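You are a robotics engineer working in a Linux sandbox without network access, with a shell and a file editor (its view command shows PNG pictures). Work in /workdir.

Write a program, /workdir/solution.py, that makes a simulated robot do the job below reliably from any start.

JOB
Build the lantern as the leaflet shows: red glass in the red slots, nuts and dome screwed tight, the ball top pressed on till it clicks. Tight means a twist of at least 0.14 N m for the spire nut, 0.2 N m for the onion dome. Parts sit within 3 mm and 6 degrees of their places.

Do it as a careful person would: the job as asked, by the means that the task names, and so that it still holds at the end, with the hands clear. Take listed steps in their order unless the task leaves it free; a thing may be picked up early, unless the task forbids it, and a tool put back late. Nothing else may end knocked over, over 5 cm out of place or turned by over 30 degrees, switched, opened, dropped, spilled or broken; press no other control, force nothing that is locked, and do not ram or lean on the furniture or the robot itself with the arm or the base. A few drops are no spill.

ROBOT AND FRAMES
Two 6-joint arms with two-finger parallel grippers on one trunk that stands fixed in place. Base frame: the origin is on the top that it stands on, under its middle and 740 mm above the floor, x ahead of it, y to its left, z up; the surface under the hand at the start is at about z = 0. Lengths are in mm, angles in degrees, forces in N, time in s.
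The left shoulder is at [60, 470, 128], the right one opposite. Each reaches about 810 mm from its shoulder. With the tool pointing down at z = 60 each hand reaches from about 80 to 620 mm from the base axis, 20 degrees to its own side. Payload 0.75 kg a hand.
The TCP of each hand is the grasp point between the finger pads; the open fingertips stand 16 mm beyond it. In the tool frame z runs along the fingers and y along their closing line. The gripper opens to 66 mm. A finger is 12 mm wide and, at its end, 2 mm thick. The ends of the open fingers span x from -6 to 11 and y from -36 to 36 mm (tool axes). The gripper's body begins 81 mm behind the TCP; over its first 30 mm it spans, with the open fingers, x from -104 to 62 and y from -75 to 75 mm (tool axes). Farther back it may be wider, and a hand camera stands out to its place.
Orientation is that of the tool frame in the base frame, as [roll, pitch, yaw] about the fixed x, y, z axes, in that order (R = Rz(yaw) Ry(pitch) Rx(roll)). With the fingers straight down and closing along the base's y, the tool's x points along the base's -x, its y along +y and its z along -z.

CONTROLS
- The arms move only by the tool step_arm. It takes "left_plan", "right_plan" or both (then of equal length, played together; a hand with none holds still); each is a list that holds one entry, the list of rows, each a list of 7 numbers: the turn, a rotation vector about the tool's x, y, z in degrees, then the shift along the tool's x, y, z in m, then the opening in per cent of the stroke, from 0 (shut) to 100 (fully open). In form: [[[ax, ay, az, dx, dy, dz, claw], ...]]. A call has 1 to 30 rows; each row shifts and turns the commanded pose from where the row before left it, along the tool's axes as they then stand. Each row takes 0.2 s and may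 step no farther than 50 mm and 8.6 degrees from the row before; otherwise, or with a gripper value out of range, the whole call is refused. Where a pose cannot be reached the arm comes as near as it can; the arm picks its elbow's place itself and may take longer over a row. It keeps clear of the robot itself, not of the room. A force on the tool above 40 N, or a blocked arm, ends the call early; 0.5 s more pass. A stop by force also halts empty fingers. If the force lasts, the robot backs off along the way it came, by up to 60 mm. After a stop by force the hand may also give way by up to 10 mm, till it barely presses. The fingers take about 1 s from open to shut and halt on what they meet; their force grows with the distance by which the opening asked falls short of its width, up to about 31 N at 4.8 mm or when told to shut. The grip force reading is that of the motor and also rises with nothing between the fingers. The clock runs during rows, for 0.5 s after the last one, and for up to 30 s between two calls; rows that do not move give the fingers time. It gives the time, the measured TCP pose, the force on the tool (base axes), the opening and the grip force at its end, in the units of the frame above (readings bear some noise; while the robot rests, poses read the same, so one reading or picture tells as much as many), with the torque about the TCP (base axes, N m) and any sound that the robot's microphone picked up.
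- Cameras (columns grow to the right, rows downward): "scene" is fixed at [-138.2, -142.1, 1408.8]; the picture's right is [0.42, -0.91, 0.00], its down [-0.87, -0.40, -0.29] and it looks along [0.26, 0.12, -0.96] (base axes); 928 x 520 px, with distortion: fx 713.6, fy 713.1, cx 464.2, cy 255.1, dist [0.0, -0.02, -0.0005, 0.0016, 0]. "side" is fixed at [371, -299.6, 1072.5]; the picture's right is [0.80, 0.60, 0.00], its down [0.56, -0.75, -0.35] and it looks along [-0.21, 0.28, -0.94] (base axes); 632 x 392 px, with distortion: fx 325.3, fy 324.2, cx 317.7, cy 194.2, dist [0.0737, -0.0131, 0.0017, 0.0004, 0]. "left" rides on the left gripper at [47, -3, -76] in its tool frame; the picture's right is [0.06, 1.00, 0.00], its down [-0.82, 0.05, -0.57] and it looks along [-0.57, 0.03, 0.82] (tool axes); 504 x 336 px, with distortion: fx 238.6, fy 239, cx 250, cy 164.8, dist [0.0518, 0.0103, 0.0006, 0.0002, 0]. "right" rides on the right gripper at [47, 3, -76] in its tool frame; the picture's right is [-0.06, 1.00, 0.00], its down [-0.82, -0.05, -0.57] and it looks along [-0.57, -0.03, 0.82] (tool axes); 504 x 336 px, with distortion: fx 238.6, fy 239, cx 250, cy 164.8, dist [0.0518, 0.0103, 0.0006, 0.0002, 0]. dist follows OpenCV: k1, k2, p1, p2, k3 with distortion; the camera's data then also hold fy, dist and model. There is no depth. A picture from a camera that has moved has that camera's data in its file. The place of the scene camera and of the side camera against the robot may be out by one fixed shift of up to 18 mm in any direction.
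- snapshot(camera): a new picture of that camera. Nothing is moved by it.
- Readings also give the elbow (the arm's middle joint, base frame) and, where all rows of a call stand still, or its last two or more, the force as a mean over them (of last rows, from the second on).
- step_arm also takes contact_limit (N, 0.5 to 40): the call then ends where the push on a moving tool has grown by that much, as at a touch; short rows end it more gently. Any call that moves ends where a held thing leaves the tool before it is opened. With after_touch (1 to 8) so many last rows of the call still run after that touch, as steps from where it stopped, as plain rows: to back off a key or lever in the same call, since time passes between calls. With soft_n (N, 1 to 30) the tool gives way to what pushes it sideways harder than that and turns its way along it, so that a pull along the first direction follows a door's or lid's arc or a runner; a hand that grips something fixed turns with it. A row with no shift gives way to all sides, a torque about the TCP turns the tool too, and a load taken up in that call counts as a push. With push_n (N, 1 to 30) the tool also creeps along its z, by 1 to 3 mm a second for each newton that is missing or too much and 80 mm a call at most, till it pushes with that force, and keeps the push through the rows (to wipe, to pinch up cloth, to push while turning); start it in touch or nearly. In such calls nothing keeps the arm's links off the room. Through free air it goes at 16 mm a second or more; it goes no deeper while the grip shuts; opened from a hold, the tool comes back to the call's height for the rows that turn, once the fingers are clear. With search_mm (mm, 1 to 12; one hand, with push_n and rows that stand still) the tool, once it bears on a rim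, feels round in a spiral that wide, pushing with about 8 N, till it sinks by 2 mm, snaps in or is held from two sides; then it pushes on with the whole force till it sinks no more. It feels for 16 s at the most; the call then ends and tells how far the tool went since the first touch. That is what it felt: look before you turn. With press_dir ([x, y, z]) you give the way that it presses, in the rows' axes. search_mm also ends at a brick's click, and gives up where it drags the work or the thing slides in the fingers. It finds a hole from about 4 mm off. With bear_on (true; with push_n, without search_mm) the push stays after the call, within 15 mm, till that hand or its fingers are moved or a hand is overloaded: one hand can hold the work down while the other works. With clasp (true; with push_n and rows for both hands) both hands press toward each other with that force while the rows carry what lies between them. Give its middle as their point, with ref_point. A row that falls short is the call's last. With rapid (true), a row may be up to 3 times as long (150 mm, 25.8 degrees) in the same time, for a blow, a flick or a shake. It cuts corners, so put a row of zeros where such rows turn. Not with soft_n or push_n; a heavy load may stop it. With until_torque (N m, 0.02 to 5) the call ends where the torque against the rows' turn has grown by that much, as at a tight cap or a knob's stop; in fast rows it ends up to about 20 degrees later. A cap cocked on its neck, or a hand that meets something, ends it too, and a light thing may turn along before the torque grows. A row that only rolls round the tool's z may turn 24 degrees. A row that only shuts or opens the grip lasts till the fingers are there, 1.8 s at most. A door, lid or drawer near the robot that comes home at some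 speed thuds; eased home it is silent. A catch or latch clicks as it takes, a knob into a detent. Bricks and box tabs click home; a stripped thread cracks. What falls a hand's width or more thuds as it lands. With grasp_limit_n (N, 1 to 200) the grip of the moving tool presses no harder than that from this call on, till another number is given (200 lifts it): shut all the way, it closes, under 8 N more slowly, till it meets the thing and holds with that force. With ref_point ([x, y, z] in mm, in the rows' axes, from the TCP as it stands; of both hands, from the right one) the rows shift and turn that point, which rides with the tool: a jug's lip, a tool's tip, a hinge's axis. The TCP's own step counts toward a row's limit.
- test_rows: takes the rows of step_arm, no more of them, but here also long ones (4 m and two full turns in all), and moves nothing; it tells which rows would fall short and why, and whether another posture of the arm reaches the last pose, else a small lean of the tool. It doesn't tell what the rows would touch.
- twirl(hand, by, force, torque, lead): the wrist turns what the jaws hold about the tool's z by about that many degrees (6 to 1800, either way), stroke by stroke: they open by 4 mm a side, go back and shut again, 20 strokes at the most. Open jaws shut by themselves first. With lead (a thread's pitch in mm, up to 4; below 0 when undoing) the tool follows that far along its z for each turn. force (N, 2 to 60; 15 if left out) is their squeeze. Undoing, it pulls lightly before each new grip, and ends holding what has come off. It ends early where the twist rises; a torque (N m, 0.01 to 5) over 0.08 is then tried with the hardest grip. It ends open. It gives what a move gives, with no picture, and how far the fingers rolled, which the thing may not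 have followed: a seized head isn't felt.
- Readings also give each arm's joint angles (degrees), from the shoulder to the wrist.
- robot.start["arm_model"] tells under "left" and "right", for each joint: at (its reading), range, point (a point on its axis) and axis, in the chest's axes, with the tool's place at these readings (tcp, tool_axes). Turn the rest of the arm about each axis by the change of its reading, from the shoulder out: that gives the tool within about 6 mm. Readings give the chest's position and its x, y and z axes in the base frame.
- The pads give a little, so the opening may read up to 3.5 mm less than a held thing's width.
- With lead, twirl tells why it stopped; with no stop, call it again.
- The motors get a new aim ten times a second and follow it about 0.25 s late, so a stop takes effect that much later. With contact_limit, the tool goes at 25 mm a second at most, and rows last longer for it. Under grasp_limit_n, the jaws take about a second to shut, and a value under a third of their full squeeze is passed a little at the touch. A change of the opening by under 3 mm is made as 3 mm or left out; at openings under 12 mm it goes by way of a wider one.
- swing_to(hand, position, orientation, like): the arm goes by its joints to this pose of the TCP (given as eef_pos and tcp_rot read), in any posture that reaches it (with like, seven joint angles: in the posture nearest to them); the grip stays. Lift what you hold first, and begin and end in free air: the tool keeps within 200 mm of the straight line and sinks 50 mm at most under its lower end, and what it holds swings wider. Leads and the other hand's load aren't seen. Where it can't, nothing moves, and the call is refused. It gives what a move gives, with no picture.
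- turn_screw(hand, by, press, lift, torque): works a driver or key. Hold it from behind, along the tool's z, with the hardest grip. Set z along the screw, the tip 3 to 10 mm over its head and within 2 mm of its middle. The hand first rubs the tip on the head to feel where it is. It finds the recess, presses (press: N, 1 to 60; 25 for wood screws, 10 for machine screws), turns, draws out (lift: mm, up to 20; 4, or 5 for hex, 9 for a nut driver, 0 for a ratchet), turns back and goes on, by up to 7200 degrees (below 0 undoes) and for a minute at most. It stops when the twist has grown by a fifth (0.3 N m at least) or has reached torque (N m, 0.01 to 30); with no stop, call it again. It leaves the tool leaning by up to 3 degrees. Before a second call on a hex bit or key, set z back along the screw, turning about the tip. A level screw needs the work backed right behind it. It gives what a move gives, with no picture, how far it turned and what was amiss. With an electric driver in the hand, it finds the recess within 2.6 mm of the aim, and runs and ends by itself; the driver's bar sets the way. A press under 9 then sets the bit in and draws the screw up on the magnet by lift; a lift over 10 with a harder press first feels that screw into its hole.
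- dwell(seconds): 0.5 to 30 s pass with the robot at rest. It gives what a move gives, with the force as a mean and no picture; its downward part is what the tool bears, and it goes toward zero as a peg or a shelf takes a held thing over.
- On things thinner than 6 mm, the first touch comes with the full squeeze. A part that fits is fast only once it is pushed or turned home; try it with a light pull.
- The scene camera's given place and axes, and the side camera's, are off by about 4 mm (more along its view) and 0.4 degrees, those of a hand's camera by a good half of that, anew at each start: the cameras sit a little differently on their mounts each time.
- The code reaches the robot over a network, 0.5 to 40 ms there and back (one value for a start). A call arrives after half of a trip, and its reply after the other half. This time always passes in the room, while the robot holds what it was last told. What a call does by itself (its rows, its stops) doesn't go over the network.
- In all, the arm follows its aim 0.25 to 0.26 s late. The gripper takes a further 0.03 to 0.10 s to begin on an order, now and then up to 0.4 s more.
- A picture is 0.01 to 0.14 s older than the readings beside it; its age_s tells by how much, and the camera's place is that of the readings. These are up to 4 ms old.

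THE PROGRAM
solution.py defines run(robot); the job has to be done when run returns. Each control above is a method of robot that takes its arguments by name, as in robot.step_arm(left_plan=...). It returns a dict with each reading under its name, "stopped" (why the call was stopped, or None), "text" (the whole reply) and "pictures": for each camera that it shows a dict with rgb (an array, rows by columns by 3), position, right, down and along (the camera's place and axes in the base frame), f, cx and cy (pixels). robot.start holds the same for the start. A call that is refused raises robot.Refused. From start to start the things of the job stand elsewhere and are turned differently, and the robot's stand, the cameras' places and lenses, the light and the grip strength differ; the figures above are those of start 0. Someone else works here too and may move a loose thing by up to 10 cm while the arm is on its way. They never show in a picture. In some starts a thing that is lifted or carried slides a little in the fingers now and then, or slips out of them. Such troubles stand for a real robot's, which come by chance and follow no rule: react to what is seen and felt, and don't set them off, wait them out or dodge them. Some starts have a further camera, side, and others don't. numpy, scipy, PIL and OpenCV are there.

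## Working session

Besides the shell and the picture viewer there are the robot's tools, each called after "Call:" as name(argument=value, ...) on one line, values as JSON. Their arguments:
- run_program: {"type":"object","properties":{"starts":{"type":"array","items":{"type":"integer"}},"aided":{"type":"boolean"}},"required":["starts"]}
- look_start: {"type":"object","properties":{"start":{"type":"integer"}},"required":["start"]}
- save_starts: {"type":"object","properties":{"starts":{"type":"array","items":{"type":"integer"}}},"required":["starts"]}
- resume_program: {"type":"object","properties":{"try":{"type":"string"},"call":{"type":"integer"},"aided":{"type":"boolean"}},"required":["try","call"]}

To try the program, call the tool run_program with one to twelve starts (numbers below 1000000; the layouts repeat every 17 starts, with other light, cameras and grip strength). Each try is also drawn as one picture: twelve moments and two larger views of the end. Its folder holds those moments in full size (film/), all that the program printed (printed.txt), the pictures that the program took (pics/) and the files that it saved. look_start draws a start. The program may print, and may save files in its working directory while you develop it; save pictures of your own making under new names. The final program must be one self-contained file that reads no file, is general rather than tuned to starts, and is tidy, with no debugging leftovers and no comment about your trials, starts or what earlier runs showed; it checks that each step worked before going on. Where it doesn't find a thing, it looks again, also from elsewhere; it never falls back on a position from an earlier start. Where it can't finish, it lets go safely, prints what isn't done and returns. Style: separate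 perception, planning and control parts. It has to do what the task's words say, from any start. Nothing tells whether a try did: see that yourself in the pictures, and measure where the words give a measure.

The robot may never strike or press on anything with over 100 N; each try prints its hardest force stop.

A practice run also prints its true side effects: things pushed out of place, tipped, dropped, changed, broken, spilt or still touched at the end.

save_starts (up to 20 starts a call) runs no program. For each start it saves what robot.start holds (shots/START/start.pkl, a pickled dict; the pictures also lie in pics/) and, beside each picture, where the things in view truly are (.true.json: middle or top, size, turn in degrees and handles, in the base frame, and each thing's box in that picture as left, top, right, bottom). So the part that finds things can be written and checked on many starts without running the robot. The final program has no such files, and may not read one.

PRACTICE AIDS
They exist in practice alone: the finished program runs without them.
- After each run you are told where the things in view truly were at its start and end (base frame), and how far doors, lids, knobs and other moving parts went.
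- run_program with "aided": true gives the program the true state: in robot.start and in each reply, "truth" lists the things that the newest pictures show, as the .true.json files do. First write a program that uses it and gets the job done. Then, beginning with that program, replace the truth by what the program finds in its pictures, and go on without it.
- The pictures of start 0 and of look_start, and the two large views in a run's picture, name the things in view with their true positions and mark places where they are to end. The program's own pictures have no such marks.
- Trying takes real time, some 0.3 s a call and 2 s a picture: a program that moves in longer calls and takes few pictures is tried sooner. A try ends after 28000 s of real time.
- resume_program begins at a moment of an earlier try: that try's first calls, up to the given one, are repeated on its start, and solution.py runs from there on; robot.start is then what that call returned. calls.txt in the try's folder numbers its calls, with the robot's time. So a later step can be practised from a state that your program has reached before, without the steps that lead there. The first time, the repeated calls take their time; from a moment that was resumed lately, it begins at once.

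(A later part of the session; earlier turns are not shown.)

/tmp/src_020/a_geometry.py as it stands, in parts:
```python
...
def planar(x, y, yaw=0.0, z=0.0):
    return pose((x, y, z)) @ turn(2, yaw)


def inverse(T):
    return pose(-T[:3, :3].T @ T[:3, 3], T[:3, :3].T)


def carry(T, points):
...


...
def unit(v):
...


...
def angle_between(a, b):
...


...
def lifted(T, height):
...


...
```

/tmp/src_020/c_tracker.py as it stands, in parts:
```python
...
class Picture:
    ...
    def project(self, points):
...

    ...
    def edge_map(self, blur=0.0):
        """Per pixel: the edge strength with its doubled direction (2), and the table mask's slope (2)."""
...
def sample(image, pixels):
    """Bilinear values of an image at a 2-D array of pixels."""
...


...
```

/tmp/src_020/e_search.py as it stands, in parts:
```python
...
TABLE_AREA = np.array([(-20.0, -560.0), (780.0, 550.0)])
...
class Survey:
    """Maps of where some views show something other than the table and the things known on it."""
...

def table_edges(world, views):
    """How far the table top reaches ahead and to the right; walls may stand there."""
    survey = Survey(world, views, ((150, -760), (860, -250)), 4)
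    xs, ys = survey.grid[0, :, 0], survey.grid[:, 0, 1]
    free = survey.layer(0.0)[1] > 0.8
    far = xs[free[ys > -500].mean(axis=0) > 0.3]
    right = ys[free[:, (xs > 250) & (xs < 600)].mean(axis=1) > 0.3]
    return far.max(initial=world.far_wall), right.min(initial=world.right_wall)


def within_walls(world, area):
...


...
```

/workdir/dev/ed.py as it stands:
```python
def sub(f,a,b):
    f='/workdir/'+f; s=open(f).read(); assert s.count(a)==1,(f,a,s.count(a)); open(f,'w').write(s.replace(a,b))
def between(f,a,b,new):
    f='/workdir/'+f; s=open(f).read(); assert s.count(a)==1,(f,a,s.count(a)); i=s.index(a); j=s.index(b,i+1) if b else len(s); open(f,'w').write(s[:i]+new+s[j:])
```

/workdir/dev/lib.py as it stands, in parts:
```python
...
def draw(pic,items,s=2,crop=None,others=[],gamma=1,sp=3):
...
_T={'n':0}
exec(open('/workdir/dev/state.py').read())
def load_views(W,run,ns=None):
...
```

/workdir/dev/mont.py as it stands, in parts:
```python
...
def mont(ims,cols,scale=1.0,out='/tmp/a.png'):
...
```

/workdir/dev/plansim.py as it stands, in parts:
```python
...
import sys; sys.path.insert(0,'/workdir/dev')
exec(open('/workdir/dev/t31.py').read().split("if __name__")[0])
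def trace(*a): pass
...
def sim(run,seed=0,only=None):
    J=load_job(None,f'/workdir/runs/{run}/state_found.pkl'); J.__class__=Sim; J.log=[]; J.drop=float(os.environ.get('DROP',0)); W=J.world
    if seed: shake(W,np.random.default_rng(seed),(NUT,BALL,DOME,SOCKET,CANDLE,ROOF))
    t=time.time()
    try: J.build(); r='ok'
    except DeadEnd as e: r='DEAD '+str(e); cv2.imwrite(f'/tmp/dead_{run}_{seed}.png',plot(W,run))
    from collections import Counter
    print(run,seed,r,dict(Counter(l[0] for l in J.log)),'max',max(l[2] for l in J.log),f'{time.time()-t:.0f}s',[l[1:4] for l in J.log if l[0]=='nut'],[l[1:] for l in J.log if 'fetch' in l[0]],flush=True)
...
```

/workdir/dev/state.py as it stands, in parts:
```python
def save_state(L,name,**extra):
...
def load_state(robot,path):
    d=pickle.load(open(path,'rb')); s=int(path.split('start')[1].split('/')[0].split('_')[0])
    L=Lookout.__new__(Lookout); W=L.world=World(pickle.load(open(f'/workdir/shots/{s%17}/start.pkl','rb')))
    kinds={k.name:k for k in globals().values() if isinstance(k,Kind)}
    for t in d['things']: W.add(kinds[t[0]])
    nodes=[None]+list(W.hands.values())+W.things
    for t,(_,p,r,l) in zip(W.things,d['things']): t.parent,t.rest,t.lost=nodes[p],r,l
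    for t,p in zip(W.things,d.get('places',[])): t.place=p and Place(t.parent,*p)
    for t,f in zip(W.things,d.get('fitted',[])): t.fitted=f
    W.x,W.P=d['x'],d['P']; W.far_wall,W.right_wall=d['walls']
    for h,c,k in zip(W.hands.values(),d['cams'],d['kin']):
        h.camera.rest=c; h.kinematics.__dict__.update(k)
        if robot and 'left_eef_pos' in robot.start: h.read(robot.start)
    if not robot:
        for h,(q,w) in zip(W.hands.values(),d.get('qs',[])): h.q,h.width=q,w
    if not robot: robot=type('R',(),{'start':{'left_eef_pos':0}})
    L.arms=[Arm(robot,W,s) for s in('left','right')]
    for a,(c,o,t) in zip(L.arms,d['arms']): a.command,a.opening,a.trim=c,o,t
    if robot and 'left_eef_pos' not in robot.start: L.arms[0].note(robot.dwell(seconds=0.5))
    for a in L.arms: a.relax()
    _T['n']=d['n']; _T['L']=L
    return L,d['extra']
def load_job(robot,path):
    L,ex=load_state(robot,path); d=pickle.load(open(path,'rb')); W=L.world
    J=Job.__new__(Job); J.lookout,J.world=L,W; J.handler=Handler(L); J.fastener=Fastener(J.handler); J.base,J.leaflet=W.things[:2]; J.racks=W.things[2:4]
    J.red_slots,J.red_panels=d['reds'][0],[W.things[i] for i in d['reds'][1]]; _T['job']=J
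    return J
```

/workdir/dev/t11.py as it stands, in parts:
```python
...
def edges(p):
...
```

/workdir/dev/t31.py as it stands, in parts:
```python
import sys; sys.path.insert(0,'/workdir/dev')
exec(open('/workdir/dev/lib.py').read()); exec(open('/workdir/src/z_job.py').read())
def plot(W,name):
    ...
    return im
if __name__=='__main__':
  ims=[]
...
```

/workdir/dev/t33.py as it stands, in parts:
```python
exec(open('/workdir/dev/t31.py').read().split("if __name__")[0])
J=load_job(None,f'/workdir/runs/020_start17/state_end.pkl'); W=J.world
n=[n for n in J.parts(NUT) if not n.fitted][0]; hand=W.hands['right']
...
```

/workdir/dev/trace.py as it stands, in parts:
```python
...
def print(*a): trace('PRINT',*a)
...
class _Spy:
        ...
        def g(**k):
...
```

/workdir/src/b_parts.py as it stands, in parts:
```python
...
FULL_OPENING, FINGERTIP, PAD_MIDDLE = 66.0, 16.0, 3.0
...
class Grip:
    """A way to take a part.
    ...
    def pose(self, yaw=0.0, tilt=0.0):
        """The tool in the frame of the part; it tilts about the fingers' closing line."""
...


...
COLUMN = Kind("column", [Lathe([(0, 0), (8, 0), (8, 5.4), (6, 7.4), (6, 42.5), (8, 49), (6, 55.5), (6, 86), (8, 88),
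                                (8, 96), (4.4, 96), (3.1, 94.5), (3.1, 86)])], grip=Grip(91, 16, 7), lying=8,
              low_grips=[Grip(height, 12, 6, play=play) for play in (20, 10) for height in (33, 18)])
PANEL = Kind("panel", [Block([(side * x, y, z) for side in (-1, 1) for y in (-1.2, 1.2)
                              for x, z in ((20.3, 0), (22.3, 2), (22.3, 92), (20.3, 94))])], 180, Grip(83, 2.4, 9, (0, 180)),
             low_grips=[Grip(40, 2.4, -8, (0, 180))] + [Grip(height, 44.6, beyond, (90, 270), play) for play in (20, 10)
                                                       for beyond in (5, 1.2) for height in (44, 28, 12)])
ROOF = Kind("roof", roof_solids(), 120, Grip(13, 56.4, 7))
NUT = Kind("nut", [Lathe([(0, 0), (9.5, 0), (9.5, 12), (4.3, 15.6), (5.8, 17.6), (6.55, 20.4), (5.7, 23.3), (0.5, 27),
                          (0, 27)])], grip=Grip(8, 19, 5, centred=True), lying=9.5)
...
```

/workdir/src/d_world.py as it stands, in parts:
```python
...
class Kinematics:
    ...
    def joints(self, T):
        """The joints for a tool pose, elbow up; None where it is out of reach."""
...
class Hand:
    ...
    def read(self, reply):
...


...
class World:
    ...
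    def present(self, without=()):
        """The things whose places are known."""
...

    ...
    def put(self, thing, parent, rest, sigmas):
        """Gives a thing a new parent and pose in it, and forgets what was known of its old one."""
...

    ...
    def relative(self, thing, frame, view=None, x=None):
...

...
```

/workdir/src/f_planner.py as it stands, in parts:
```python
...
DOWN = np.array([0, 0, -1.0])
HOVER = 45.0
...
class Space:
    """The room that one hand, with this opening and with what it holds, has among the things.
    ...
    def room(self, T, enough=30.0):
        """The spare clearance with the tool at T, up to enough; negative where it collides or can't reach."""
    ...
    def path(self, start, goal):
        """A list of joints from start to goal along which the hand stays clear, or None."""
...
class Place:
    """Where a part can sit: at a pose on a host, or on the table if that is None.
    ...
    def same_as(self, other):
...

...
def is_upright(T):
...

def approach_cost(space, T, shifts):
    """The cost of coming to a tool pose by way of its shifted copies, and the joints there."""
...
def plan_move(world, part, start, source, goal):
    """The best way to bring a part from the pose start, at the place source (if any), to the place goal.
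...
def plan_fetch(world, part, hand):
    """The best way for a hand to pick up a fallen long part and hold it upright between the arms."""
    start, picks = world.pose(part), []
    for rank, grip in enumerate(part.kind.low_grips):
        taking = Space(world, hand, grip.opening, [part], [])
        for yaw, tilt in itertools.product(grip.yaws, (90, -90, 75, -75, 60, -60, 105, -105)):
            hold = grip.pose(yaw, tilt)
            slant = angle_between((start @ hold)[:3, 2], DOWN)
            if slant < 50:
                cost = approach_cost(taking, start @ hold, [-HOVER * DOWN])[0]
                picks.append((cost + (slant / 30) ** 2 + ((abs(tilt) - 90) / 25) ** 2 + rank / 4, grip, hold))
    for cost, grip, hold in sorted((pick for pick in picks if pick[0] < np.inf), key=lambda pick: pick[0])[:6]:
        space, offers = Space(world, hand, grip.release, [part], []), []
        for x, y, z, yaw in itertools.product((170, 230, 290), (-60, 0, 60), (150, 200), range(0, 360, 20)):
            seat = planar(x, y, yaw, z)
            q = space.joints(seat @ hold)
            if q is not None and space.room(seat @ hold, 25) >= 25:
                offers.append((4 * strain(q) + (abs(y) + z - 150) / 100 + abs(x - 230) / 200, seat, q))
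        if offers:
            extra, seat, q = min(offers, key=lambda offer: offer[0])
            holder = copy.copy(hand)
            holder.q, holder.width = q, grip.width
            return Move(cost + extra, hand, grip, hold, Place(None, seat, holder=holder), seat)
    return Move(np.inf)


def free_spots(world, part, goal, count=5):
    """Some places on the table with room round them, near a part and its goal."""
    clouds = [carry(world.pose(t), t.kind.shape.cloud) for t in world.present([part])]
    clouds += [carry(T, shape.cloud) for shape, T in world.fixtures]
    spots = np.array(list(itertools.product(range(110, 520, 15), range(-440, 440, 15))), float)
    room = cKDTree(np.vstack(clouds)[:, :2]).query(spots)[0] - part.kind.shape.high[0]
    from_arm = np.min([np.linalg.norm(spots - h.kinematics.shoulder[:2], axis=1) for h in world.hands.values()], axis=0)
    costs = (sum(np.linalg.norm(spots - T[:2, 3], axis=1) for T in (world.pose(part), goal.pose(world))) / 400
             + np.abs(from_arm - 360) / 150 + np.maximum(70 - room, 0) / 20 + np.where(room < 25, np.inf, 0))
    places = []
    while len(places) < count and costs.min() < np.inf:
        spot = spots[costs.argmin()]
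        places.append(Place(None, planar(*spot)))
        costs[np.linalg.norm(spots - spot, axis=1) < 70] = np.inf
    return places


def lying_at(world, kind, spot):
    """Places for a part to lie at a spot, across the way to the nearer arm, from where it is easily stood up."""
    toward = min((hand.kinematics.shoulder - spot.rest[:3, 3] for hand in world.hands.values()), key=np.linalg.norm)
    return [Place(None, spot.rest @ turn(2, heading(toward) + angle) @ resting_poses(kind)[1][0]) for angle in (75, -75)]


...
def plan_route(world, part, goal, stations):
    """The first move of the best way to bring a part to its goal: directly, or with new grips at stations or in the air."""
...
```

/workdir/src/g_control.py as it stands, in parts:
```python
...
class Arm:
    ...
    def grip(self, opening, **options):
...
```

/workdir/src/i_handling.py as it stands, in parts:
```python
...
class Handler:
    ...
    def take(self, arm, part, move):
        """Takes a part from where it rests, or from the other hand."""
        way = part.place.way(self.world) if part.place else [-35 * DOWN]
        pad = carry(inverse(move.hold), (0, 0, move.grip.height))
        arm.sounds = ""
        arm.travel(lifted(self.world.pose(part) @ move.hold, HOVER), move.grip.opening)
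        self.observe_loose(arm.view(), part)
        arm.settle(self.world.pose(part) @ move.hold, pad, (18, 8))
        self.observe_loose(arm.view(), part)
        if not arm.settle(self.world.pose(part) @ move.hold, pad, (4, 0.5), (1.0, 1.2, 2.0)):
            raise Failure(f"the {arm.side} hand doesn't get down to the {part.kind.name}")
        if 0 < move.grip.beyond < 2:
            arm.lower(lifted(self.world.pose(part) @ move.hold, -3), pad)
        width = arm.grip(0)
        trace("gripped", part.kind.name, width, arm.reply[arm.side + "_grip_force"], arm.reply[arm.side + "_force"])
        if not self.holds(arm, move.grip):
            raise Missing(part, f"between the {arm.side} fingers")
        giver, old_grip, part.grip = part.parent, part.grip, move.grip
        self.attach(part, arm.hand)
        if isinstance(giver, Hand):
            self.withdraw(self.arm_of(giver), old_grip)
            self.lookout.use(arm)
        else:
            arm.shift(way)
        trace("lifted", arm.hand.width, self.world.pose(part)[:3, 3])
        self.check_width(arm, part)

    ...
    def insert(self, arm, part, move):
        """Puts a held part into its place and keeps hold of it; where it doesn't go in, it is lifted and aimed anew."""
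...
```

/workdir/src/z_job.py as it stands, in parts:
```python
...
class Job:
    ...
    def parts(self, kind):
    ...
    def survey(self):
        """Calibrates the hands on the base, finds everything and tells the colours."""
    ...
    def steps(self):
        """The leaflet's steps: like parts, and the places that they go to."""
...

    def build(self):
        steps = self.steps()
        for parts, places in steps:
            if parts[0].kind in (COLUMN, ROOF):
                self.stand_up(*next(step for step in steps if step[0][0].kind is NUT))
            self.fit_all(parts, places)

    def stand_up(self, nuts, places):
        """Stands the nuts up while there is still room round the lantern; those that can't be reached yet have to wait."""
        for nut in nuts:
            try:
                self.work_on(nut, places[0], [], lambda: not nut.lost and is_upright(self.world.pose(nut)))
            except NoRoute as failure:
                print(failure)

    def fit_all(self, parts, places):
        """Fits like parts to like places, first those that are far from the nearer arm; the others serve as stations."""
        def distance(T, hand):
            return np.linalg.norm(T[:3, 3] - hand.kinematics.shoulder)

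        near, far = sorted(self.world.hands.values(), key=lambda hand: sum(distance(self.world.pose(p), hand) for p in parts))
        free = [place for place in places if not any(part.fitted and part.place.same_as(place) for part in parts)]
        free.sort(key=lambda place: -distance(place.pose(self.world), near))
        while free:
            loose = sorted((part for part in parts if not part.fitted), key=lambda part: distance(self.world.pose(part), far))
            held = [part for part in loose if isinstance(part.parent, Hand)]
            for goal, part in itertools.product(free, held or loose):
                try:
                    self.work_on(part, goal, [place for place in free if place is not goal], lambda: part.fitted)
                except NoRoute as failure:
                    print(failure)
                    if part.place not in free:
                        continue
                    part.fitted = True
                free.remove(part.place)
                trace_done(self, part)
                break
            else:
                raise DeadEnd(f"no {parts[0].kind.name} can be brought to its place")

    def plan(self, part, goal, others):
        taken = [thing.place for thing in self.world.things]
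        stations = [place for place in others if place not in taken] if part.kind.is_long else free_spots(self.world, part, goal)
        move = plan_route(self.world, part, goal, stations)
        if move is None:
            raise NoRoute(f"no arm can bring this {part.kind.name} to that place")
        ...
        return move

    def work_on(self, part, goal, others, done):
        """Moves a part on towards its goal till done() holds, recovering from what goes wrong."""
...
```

View /tmp/a.png

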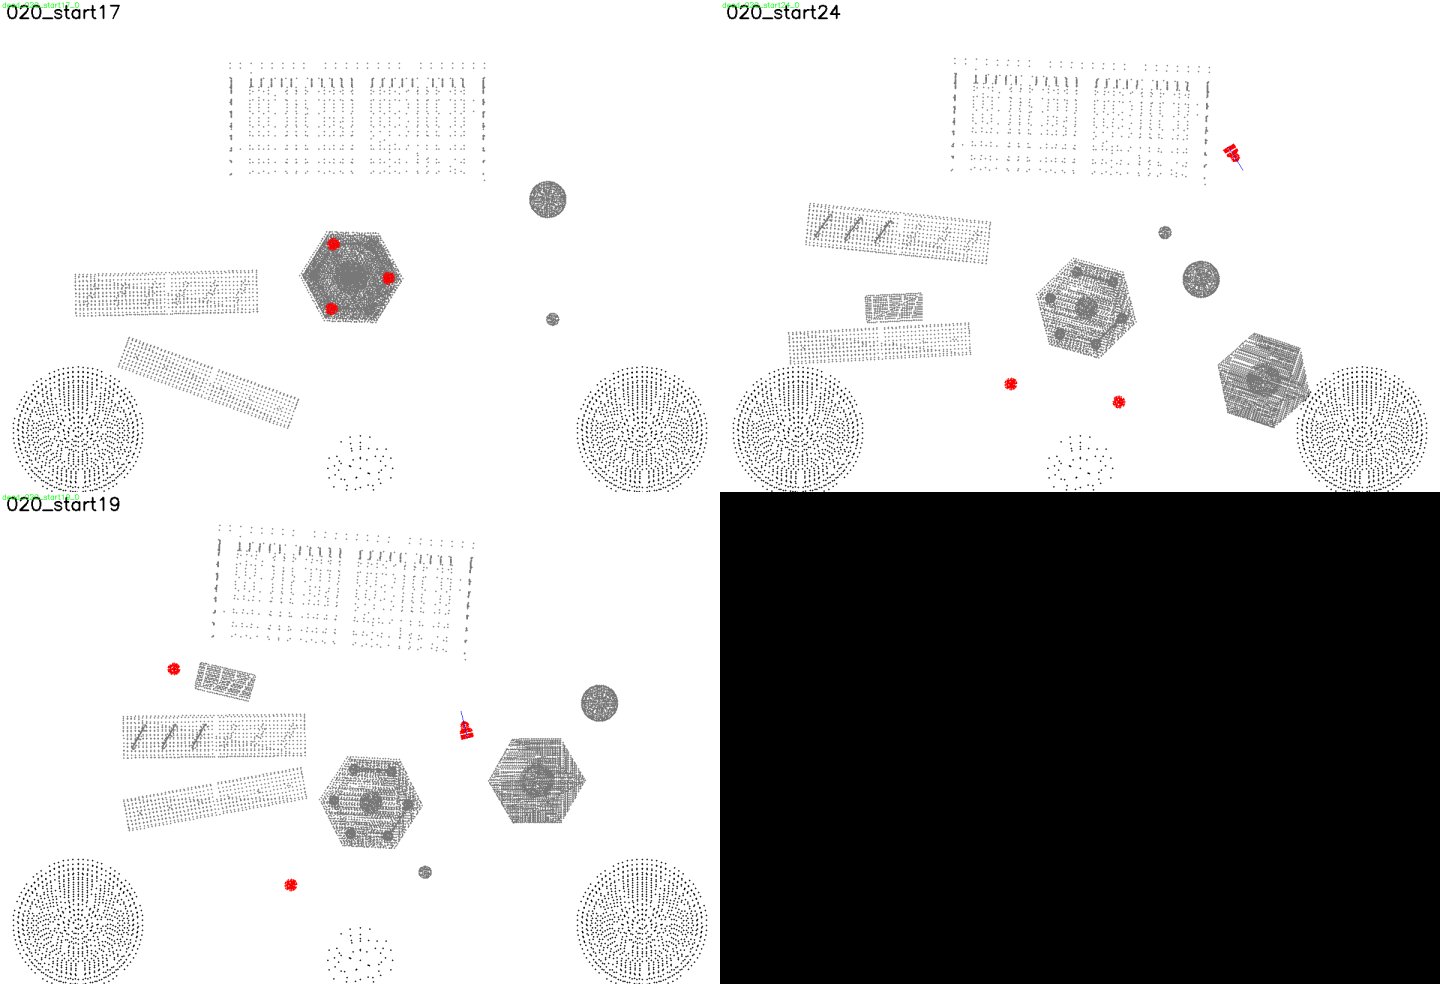

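```bash
cd /workdir; cat > dev/t37.py <<'EOF'
exec(open('/workdir/dev/t31.py').read().split("if __name__")[0])
J=load_job(None,'/workdir/runs/020_start17/state_end.pkl'); W=J.world
for n,pl in zip([n for n in J.parts(NUT) if not n.fitted],[p for p in J.steps()[6][1] if not any(n.fitted and n.place.same_as(p) for n in J.parts(NUT))]): W.put(n,J.base,pl.rest,np.zeros(6))
(d,),(g,)=J.steps()[7]
for h in W.hands.values():
    sp=Space(W,h,66,[d],[])
    print(h.side,W.pose(d)[:3,3],g.pose(W)[:3,3])
    for name,T0,up in(('pick',W.pose(d),45),('put',g.pose(W),31)):
        print(name,[(y,round(float(sp.room(T0@d.grip.pose(y))),1),round(float(sp.room(lifted(T0@d.grip.pose(y),up))),1)) for y in range(0,360,45)])
    print(h.kinematics.joints(g.pose(W)@d.grip.pose(0)),h.kinematics.joints(lifted(g.pose(W)@d.grip.pose(0),31)),h.kinematics.__dict__)
EOF
export OMP_NUM_THREADS=1 OPENBLAS_NUM_THREADS=1; python3 dev/t37.py; for r in runs/020_start*/ runs/019_start2[01]/; do grep "FOUND base" $r/trace.txt; done
```

```text
left [ 447.32 -313.3     0.62] [318.09  14.77 135.05]
pick [(0, -inf, -inf), (45, -inf, -inf), (90, -inf, -inf), (135, -inf, -inf), (180, -inf, -inf), (225, -inf, -inf), (270, -inf, -inf), (315, -inf, -inf)]
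put [(0, 6.0, 26.4), (45, 6.0, 27.1), (90, -inf, -inf), (135, 6.0, 27.1), (180, 6.0, 27.1), (225, 6.0, 27.1), (270, 6.0, 27.1), (315, 6.0, 27.1)]
[-60.26  47.19  39.2   -0.43  93.7  -88.76] [-60.26  48.43  31.04  -0.44 100.62 -88.81] {'shoulder': array([ 59.9, 470. , 128.1]), 'upper': np.float64(305.8523499991459), 'fore': np.float64(299.9347595728111), 'hand': np.float64(199.81641574205057)}
right [ 447.32 -313.3     0.62] [318.09  14.77 135.05]
pick [(0, 13.5, 30.0), (45, 13.6, 30.0), (90, 13.6, 30.0), (135, 13.6, 30.0), (180, 13.6, 30.0), (225, 13.5, 30.0), (270, 13.6, 30.0), (315, 13.6, 30.0)]
put [(0, 6.0, -inf), (45, 6.0, -inf), (90, 6.0, -inf), (135, 6.0, -inf), (180, 6.0, -inf), (225, 6.0, -inf), (270, 6.0, -inf), (315, 6.0, -inf)]
[ 61.84  57.03  21.39   0.32 101.9   33.43] None {'shoulder': array([  59.9, -470. ,  128.1]), 'upper': np.float64(305.86013143265336), 'fore': np.float64(299.95509663948036), 'hand': np.float64(199.7208301605018)}
[99 194s] FOUND base False [318.16  14.53  63.1 ] 148.28 1.00
[98 195s] FOUND base False [294.13 -98.02  63.3 ] 75.17 1.00
[100 209s] FOUND base False [262.42 -18.48  63.12] 86.84 1.00
[100 195s] FOUND base False [252.33 -26.98  63.1 ] 90.65 1.00
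[99 198s] FOUND base False [290.42 -24.68  63.39] 90.50 1.00
[101 211s] FOUND base False [266.49 -10.52  63.59] 74.54 1.00
[98 191s] FOUND base False [256.91 -50.63  63.37] 71.38 1.00
[99 189s] FOUND base False [206.5   39.92  63.25] 89.07 1.00
[100 203s] FOUND base False [264.77 -18.2   63.13] 88.23 1.00
[100 205s] FOUND base False [274.44 -47.23  63.75] 98.15 1.00
[98 192s] FOUND base False [292.48 -51.05  63.63] 90.26 1.00
[99 194s] FOUND base False [228.17 -54.06  62.95] 78.38 1.00
[126 246s] FOUND base False [290.41 -56.93  63.44] 86.10 1.00
[97 180s] FOUND base False [290.9  -33.32  63.17] 89.36 1.00
```

```bash
cd /workdir; cat > /tmp/e5.py <<'EOF'
import sys; sys.path.insert(0,'/workdir/dev')
from ed import *
between('src/f_planner.py','def free_spots','def lying_at','''def free_spots(world, part, goal, count):
    """Places on the table with room round them, near a part and its goal; every other one is well within both arms' reach."""
    clouds = [carry(world.pose(t), t.kind.shape.cloud) for t in world.present([part])]
    clouds += [carry(T, shape.cloud) for shape, T in world.fixtures]
    spots = np.array(list(itertools.product(range(110, 520, 15), range(-440, 440, 15))), float)
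    room = cKDTree(np.vstack(clouds)[:, :2]).query(spots)[0] - part.kind.shape.high[0]
    near, far = np.sort([np.linalg.norm(spots - h.kinematics.shoulder[:2], axis=1) for h in world.hands.values()], axis=0)
    costs = (sum(np.linalg.norm(spots - T[:2, 3], axis=1) for T in (world.pose(part), goal.pose(world))) / 400
             + np.maximum(70 - room, 0) / 20 + np.where(room < 20, np.inf, 0))
    places = []
    while len(places) < count and costs.min() < np.inf:
        spot = spots[np.argmin(costs + (np.maximum(far - 520, 0) / 15 if len(places) % 2 else np.abs(near - 360) / 150))]
        places.append(Place(None, planar(*spot)))
        costs[np.linalg.norm(spots - spot, axis=1) < 60] = np.inf
    return places


''')
between('src/z_job.py','        taken = [thing','        if move is None','''        if part.kind.is_long:
            choices = [[place for place in others if all(thing.place is not place for thing in self.world.things)]]
        else:
            spots = free_spots(self.world, part, goal, 16)
            choices = [spots[:6], spots[6:]]
        move = next(filter(None, (plan_route(self.world, part, goal, stations) for stations in choices)), None)
''')
sub('dev/plansim.py',"cv2.imwrite(f'/tmp/dead_{run}_{seed}.png',plot(W,run))","cv2.imwrite(f'/tmp/dead_{run}_{seed}.png',plot(W,run)); os.chdir('/tmp'); save_state(J.lookout,f'dead_{run}_{seed}')")
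EOF
python3 /tmp/e5.py
export OMP_NUM_THREADS=1 OPENBLAS_NUM_THREADS=1
(timeout 550 python3 dev/plansim.py '[0]' 020_start17 020_start26 > /tmp/p1.txt 2>&1 &) ; DROP=0.5 timeout 550 python3 dev/plansim.py '[0]' 020_start24 020_start19; sleep 45; cat /tmp/p1.txt
```

```text
no arm can bring this panel to that place
020_start24 0 DEAD no panel can be brought to its place {'socket': 1, 'candle': 1, 'nut': 5, 'column': 6, 'column fetch': 2, 'panel fetch': 1, 'panel': 2} max 9.2 42s [('l', 9.2, 108), ('l', 2.5, 46), ('r', 2.3, 42), ('r', 7.6, 72), ('l', 6.7, 58)] [('l', 0.4, array([-41.,  53.,  63., -86.,  98., 115.]), 33), ('l', 0.6, array([-41.,  53.,  63., -86.,  98., -64.]), 33), ('l', 1.4, array([-40.,  46.,  74., -90.,  90., -60.]), 44)]
no arm can bring this panel to that place
020_start19 0 DEAD no panel can be brought to its place {'socket': 1, 'candle': 1, 'nut': 4, 'column fetch': 4, 'column': 6, 'panel fetch': 1, 'panel': 2} max 8.5 35s [('l', 7.6, 52), ('r', 6.2, 52), ('l', 8.5, 98), ('l', 2.4, 42)] [('r', 3.7, array([  45.,   40.,   74.,   88.,   94., -115.]), 33), ('l', 1.1, array([ -46.,   35.,   97., -101.,   78.,  -47.]), 33), ('l', 1.3, array([ -46.,   31.,   95., -100.,   77.,  -53.]), 18), ('l', 6.9, array([ -44.,   70.,   32., -101.,  118.,   96.]), 18), ('l', 3.8, array([-40.,  45.,  74., -90.,  90., 119.]), 44)]
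020_start17 0 ok {'socket': 1, 'candle': 1, 'nut': 9, 'column': 6, 'panel': 7, 'roof': 1, 'dome': 2, 'ball': 1} max 5.9 51s [('r', 2.0, 42), ('r', 1.8, 90), ('r', 2.2, 52), ('r', 5.9, 90), ('r', 2.5, 52), ('l', 3.5, 0), ('l', 0.9, 10), ('l', 2.2, 0), ('r', 3.5, 0)] []
020_start26 0 ok {'socket': 1, 'candle': 1, 'nut': 8, 'column': 6, 'panel': 6, 'roof': 1, 'dome': 1, 'ball': 1} max 3.8 36s [('l', 1.3, 90), ('r', 2.8, 42), ('r', 1.8, 42), ('r', 2.1, 42), ('r', 1.5, 20), ('r', 2.6, 0), ('r', 3.3, 0), ('l', 3.2, 0)] []
```

```bash
cd /workdir; cat > /tmp/e6.py <<'EOF'
import sys; sys.path.insert(0,'/workdir/dev')
from ed import *
between('src/z_job.py','    def build(self','    def fit_all','''    def build(self):
        steps = self.steps()
        nuts, rods = next(step for step in steps if step[0][0].kind is NUT)
        for parts, places in steps:
            if parts[0].kind is COLUMN:
                self.stand_up([nut for nut in nuts if np.linalg.norm(self.world.relative(nut, self.base)[:2, 3]) < 150], rods[0])
            if parts[0].kind is ROOF:
                self.stand_up(nuts, rods[0])
            self.fit_all(parts, places)

    def stand_up(self, nuts, goal):
        """Stands nuts up before the lantern takes the room for it; those that can't be reached yet have to wait."""
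        for nut in nuts:
            try:
                self.work_on(nut, goal, [], lambda: not nut.lost and is_upright(self.world.pose(nut)))
            except NoRoute as failure:
                print(failure)

''')
sub('dev/state.py',"s=int(path.split('start')[1].split('/')[0].split('_')[0])","s=int(path.split('start')[1].split('/')[0].split('_')[0].split('.')[0])")
sub('dev/state.py',"d['reds'][0],[W.things[i] for i in d['reds'][1]]","d['reds'][0],[W.things[i] for i in d['reds'][1]]")
EOF
python3 /tmp/e6.py; cat > dev/t38.py <<'EOF'
exec(open('/workdir/dev/t31.py').read().split("if __name__")[0])
J=load_job(None,sys.argv[1]); W=J.world
p=[t for t in W.things if t.kind.is_long and t.parent is None][0]; T=W.pose(p); print(p.kind.name,T)
for h in W.hands.values():
    for g in p.kind.low_grips:
        sp=Space(W,h,g.opening,[p],[]); o=[]
        for yaw in g.yaws:
            for tilt in (90,-90,75,-75,60,-60,105,-105):
                G=T@g.pose(yaw,tilt)
                if G[2,2]<-.64: o.append((yaw,tilt,round(float(sp.room(G)),1),round(float(sp.room(lifted(G,45))),1)))
        o=[a for a in o if a[2]>-np.inf]
        if o: print(h.side,g.height,g.width,g.beyond,g.opening,o)
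    f=plan_fetch(W,p,h); print(h.side,f.cost)
    if f.hand:
        for parts,places in J.steps():
            if p in parts: print([(plan_move(W,p,f.seat,f.place,g).cost,any(q.fitted and q.place.same_as(g) for q in parts)) for g in places])
EOF
export OMP_NUM_THREADS=1 OPENBLAS_NUM_THREADS=1; python3 dev/t38.py /tmp/state_dead_020_start19_0.pkl
```

```text
panel [[  0.97   0.    -0.23 474.3 ]
 [ -0.23   0.    -0.97 270.59]
 [ -0.     1.     0.     1.2 ]
 [  0.     0.     0.     1.  ]]
left 44 44.6 5 64.6 [(90, -90, -1.0, 6.9), (90, -75, -1.0, 9.3), (90, -60, -1.0, 15.1), (90, -105, -1.0, 6.2), (270, 90, -1.0, 6.9), (270, 75, -1.0, 10.0), (270, 60, -1.0, 15.1), (270, 105, -1.0, 6.2)]
left 28 44.6 5 64.6 [(90, -90, -1.0, 6.9), (90, -75, -1.0, 7.5), (90, -60, -1.0, 9.8), (90, -105, -1.0, 8.1), (270, 90, -1.0, 6.9), (270, 75, -1.0, 7.5), (270, 60, -1.0, 9.8), (270, 105, -1.0, 8.1)]
left 12 44.6 5 64.6 [(90, -90, -1.0, 6.9), (90, -75, -1.0, 5.6), (90, -60, -1.0, 6.1), (90, -105, -1.0, 10.0), (270, 90, -1.0, 6.9), (270, 75, -1.0, 5.6), (270, 60, -1.0, 6.1), (270, 105, -1.0, 10.0)]
left 44 44.6 1.2 64.6 [(90, -90, -5.7, 8.6), (90, -75, -1.0, 10.0), (90, -60, -1.0, 17.5), (90, -105, -1.0, 8.0), (270, 90, -5.7, 8.6), (270, 75, -1.0, 10.0), (270, 60, -1.0, 18.9), (270, 105, -1.0, 8.0)]
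left 28 44.6 1.2 64.6 [(90, -90, -5.7, 8.6), (90, -75, -1.0, 9.2), (90, -60, -1.0, 10.9), (90, -105, -1.0, 9.9), (270, 90, -5.7, 8.6), (270, 75, -1.0, 9.2), (270, 60, -1.0, 10.9), (270, 105, -1.0, 9.9)]
left 12 44.6 1.2 64.6 [(90, -90, -5.7, 8.6), (90, -75, -1.0, 7.3), (90, -60, -1.0, 7.9), (90, -105, -1.0, 11.4), (270, 90, -5.7, 8.6), (270, 75, -1.0, 7.3), (270, 60, -1.0, 7.9), (270, 105, -1.0, 11.4)]
left 44 44.6 5 54.6 [(90, -90, -1.0, 11.3), (90, -75, -1.0, 13.8), (90, -60, -1.0, 15.1), (90, -105, -1.0, 10.7), (270, 90, -1.0, 11.3), (270, 75, -1.0, 13.8), (270, 60, -1.0, 15.1), (270, 105, -1.0, 10.7)]
left 28 44.6 5 54.6 [(90, -90, -1.0, 11.3), (90, -75, -1.0, 11.9), (90, -60, -1.0, 14.2), (90, -105, -1.0, 12.6), (270, 90, -1.0, 11.3), (270, 75, -1.0, 11.9), (270, 60, -1.0, 14.2), (270, 105, -1.0, 12.6)]
left 12 44.6 5 54.6 [(90, -90, -1.0, 11.3), (90, -75, -1.0, 10.0), (90, -60, -1.0, 10.6), (90, -105, -1.0, 15.0), (270, 90, -1.0, 11.3), (270, 75, -1.0, 10.0), (270, 60, -1.0, 10.6), (270, 105, -1.0, 14.5)]
left 44 44.6 1.2 54.6 [(90, -90, -5.7, 13.1), (90, -75, -1.0, 15.0), (90, -60, -1.0, 18.9), (90, -105, -1.0, 12.4), (270, 90, -5.7, 13.1), (270, 75, -1.0, 15.0), (270, 60, -1.0, 18.9), (270, 105, -1.0, 12.4)]
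left 28 44.6 1.2 54.6 [(90, -90, -5.7, 13.1), (90, -75, -1.0, 13.6), (90, -60, -1.0, 15.0), (90, -105, -1.0, 14.3), (270, 90, -5.7, 13.1), (270, 75, -1.0, 13.6), (270, 60, -1.0, 15.0), (270, 105, -1.0, 14.3)]
left 12 44.6 1.2 54.6 [(90, -90, -5.7, 13.1), (90, -75, -1.0, 11.7), (90, -60, -1.0, 12.3), (90, -105, -1.0, 15.0), (270, 90, -5.7, 13.1), (270, 75, -1.0, 11.7), (270, 60, -1.0, 12.3), (270, 105, -1.0, 15.0)]
left inf
right inf
```

```bash
cd /workdir; cat > /tmp/e7.py <<'EOF'
import sys; sys.path.insert(0,'/workdir/dev')
from ed import *
sub('src/b_parts.py','''[Grip(height, 44.6, beyond, (90, 270), play) for play in (20, 10)
                                                       for beyond in (5, 1.2) for height in (44, 28, 12)])''','''[Grip(height, 44.6, 5, (90, 270), play)
                                                        for play in (18, 8) for height in (44, 28, 12)])''')
sub('src/f_planner.py','''            slant = angle_between((start @ hold)[:3, 2], DOWN)
            if slant < 50:
                cost = approach_cost(taking, start @ hold, [-HOVER * DOWN])[0]
''','''            tips = carry(start @ hold, taking.corners[taking.corners[:, 2] == FINGERTIP])[:, 2]
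            slant, short = angle_between((start @ hold)[:3, 2], DOWN), max(0.1 - tips.min(), 0)
            if slant < 50 and (short < 1 or np.ptp(tips) < 5.5):
                hold = inverse(start) @ lifted(start @ hold, short)
                cost = approach_cost(taking, start @ hold, [-HOVER * DOWN])[0] + (short > 1) * np.ptp(tips) / 2
''')
sub('src/i_handling.py','''        if 0 < move.grip.beyond < 2:
''','''        if self.world.pose(part)[2, 3] + 1000 * (part.place is not None) < 0:
''')
sub('src/i_handling.py','''        if self.world.pose(part)[2, 3] + 1000 * (part.place is not None) < 0:
''','''        if carry(self.world.pose(part), (0, 0, move.grip.height))[2] < 4:
''')
sub('src/e_search.py','''def table_edges''','''class Hunt:
    """A search for a long part that may lie or lean anyhow, by what some views show beside the known things.

    The part counts as a ribbon along its axis: a panel's is flat, a column's faces the camera.
    """

    ALONG, ACROSS = np.linspace(-0.9, 0.9, 7), np.array([-0.7, 0, 0.7])

    def __init__(self, world, views, kind):
        self.kind, self.length = kind, kind.shape.centre[2]
        self.breadth = kind.shape.high[0] if kind is PANEL else 6.5
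        self.survey = Survey(world, views, within_walls(world, TABLE_AREA), 5)
        self.sources = []
        for picture, back, evidence in self.survey.sources:
            eye, ground = inverse(back)[:3, 3], within_walls(world, TABLE_AREA)
            pixels = np.dstack(np.meshgrid(np.arange(picture.width), np.arange(picture.height)))
            rays = picture.rays(pixels) @ back[:3, :3]
            floor = eye[:2] + rays[:, :2] * eye[2] / np.maximum(-rays[:, 2:], 1e-3)
            on_table = np.all((floor > ground[0]) & (floor < ground[1]), axis=1).reshape(pixels.shape[:2])
            self.sources.append((picture, back, eye, (2.0 * evidence[..., 0] - evidence[..., 1]) * on_table / 255))


def table_edges''')
EOF
python3 /tmp/e7.py; cat > dev/t39.py <<'EOF'
exec(open('/workdir/dev/t31.py').read().split("if __name__")[0])
J=load_job(None,'/workdir/runs/020_start30/state_end.pkl'); W=J.world
V=load_views(W,'020_start30',[491,493,495,497,499,503,505,507,509])
H=Hunt(W,list(V.values()),PANEL); ims=[]
for (p,b,e,ev),n in zip(H.sources,V):
    im=p.rgb[...,::-1].astype(float)*0.5
    im[...,2]+=120*np.clip(ev,0,1); im[...,0]+=100*np.clip(-ev,0,1); ims.append(im.astype(np.uint8))
mont(ims,3,1.0)
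EOF
export OMP_NUM_THREADS=1 OPENBLAS_NUM_THREADS=1; time python3 dev/t39.py
```

```text
real	0m1.639s
user	0m1.507s
sys	0m0.115s
```

View /tmp/a.png

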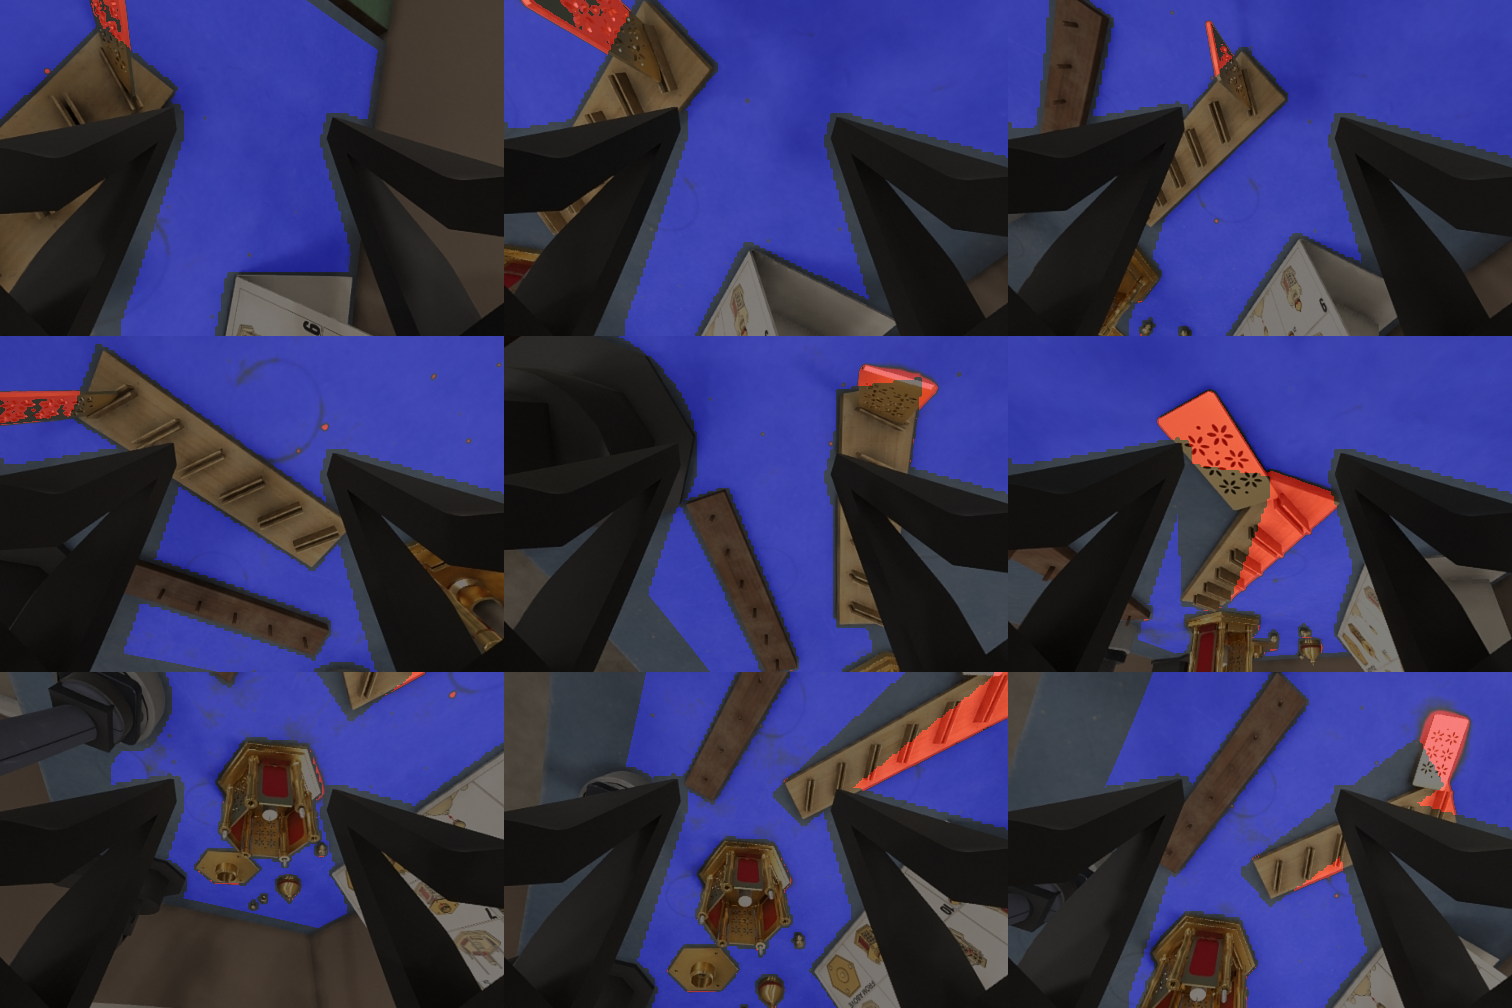

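```bash
cd /workdir; cat > /tmp/e8.py <<'EOF'
import sys; sys.path.insert(0,'/workdir/dev')
from ed import *
between('src/e_search.py','class Hunt:','def table_edges','''class Hunt:
    """A search for a long part that may lie or lean anyhow, by what some views show beside the known things.

    The part counts as a ribbon along its axis: a panel's is flat, a column's faces the camera.
    A guess is a row of its middle, its axis and its direction across.
    """

    INSIDE = np.array(list(itertools.product(np.linspace(-0.9, 0.9, 7), (-0.7, 0, 0.7))))
    SIDES = np.array([[(u, side) for u in np.linspace(-0.9, 0.9, 7)] for side in (-1, 1)])
    ENDS = np.array([[(end, v) for v in (-0.7, 0, 0.7)] for end in (-1, 1)])

    def __init__(self, world, views, kind, area):
        self.kind, self.area, self.rng = kind, np.array(area), np.random.default_rng(0)
        self.half = np.array([kind.shape.centre[2], kind.shape.high[0] if kind is PANEL else 6.5])
        self.survey, self.sources = Survey(world, views, area, 4), []
        table = within_walls(world, TABLE_AREA)
        for picture, back, evidence in self.survey.sources:
            eye = inverse(back)[:3, 3]
            rays = picture.rays(np.dstack(np.meshgrid(np.arange(picture.width), np.arange(picture.height)))) @ back[:3, :3]
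            ground = eye[:2] + rays[:, :2] * eye[2] / np.maximum(-rays[:, 2:], 1e-3)
            on_table = np.all((ground > table[0]) & (ground < table[1]), axis=1).reshape(evidence.shape[:2])
            stuff = ((2.0 * evidence[..., 0] - evidence[..., 1]) * on_table / 255).astype(np.float32)
            self.sources.append((picture, back, eye, stuff))

    def scores(self, guesses, blur):
        """The area, in mm^2, of unexplained stuff less that of bare table under each guess, and a bonus for its edges."""
        total = np.zeros(len(guesses))
        for picture, back, eye, stuff in self.sources:
            sight = unit(guesses[:, 0] - eye)
            spans = guesses[:, 1:] * self.half[:, None]
            if self.kind is COLUMN:
                spans[:, 1] = self.half[1] * unit(np.cross(guesses[:, 1], sight))

            def pixels(points):
                local = carry(back, guesses[:, :1] + points.reshape(-1, 2) @ spans).reshape(-1, 3)
                return np.clip(picture.project(local), -9, 2000).reshape(len(guesses), -1, 2)

            area = 4 * np.abs(np.sum(np.cross(spans[:, 0], spans[:, 1]) * sight, axis=1))
            total += area * sample(stuff, pixels(self.INSIDE)).mean(axis=1)
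            for lines, span in ((self.SIDES, spans[:, 0]), (self.ENDS, spans[:, 1])):
                at = pixels(lines)
                found = sample(picture.edge_map(blur), at).reshape(len(guesses), 2, -1, 4).mean(axis=2)
                tx, ty = np.moveaxis(unit(np.diff(at.reshape(len(guesses), 2, -1, 2)[:, :, [0, -1]], axis=2)[:, :, 0]), 2, 0)
                support = found[..., 0] * (ty * ty - tx * tx) - found[..., 1] * 2 * tx * ty
                total += EDGE_WORTH * 2 * np.linalg.norm(np.cross(span, sight), axis=1) * (support - 0.15).sum(axis=1)
        return total

    def rested(self, guesses):
        """The guesses with true axes, raised out of the table."""
        axes = unit(guesses[:, 1])
        across = unit(np.cross(np.cross(axes, guesses[:, 2]), axes))
        drop = np.abs(np.c_[axes[:, 2], across[:, 2] if self.kind is PANEL else np.hypot(*axes[:, :2].T)]) @ self.half
        return np.stack([np.c_[guesses[:, 0, :2], np.maximum(guesses[:, 0, 2], drop + 1.2)], axes, across], axis=1)

    def first_guesses(self, count):
        """Guesses through the cells that look occupied; half of them lie nearly flat."""
        heights, cells = np.array([3.0, 15, 30, 55, 80]), self.survey.grid.reshape(-1, 2)
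        weights = np.concatenate([self.survey.layer(z)[0].ravel() for z in heights]).astype(float) ** 3 + 1e-3
        layer, cell = np.divmod(self.rng.choice(len(weights), count, p=weights / weights.sum()), len(cells))
        directions = self.rng.standard_normal((count, 2, 3))
        directions[::2, :, 2] *= 0.15
        guesses = self.rested(np.concatenate([np.c_[cells[cell], heights[layer]][:, None], directions], axis=1))
        guesses[:, 0] += np.einsum("ij,ijk->ik", self.rng.uniform(-1, 1, (count, 2)) * self.half, guesses[:, 1:])
        return self.rested(guesses)

    def candidates(self):
        """Pairs of score and pose, the best first. Each of the better guesses is bred on by itself."""
        guesses = self.first_guesses(20000)
        guesses = guesses[np.argsort(-self.scores(guesses, 4.0))[:96]]
        for step, blur, keep in ((9, 4.0, 96), (7, 4.0, 64), (6, 4.0, 48), (4, 2.0, 32), (3, 2.0, 32), (3, 2.0, 24),
                                 (2, 2.0, 16), (2, 1.0, 16), (1.4, 1.0, 12), (1, 1.0, 12), (0.7, 1.0, 12), (0.5, 1.0, 12)):
            brood = np.repeat(guesses[:keep, None], 4000 // keep, axis=1)
            brood[:, 1:] += step * self.rng.standard_normal(brood[:, 1:].shape) / np.r_[1.5, self.half][:, None]
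            brood = self.rested(brood.reshape(-1, 3, 3))
            scores = self.scores(brood, blur).reshape(keep, -1)
            order = np.argsort(-scores.max(axis=1))
            guesses = brood.reshape(keep, -1, 3, 3)[order, scores.argmax(axis=1)[order]]
        found = []
        for score, (middle, axis, across) in zip(np.sort(-scores.max(axis=1)), guesses):
            across = across if self.kind is PANEL else unit(np.cross(np.cross(axis, (0, 1e-6, 1)), axis))
            T = pose(middle - self.half[0] * axis, np.array([across, np.cross(axis, across), axis]).T)
            if all(np.linalg.norm(middle - other[1]) > 6 or abs(axis @ other[2][:3, 2]) < 0.98 for other in found):
                found.append((-score / len(self.sources), middle, T))
        return [(score, T) for score, _, T in found]


EDGE_WORTH = 5.0


''')
EOF
python3 /tmp/e8.py; cat > dev/t39.py <<'EOF'
exec(open('/workdir/dev/t31.py').read().split("if __name__")[0])
J=load_job(None,'/workdir/runs/020_start30/state_end.pkl'); W=J.world; ims=[]
for ns in ([491,493,495,497,499],[495,497,499],[503,509,511,513]):
    V=load_views(W,'020_start30',ns); t=time.time()
    c=np.array([343,357.]); H=Hunt(W,list(V.values()),PANEL,within_walls(W,(c-200,c+200))); C=H.candidates(); print(time.time()-t)
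    for s,T in C[:3]: print(round(s),carry(T,PANEL.shape.centre),T[:3,2],T[:3,0])
    for v in list(V.values())[:3]: ims.append(draw(v.picture,[(PANEL.shape,inverse(W.pose(v.hand.camera,v))@C[0][1])],1))
mont(ims,3,1.0)
EOF
export OMP_NUM_THREADS=1 OPENBLAS_NUM_THREADS=1; time python3 dev/t39.py
```

```text
2.790459632873535
677 [329.88 377.12  65.21] [ 0.16 -0.36 -0.92] [-0.6   0.7  -0.39]
1.2218434810638428
733 [329.58 377.94  65.01] [ 0.16 -0.35 -0.92] [ 0.6  -0.71  0.38]
1.6624383926391602
3567 [355.28 400.33   9.4 ] [ 0.33 -0.94  0.12] [-0.93 -0.34 -0.11]
real	0m6.409s
user	0m6.248s
sys	0m0.221s
```

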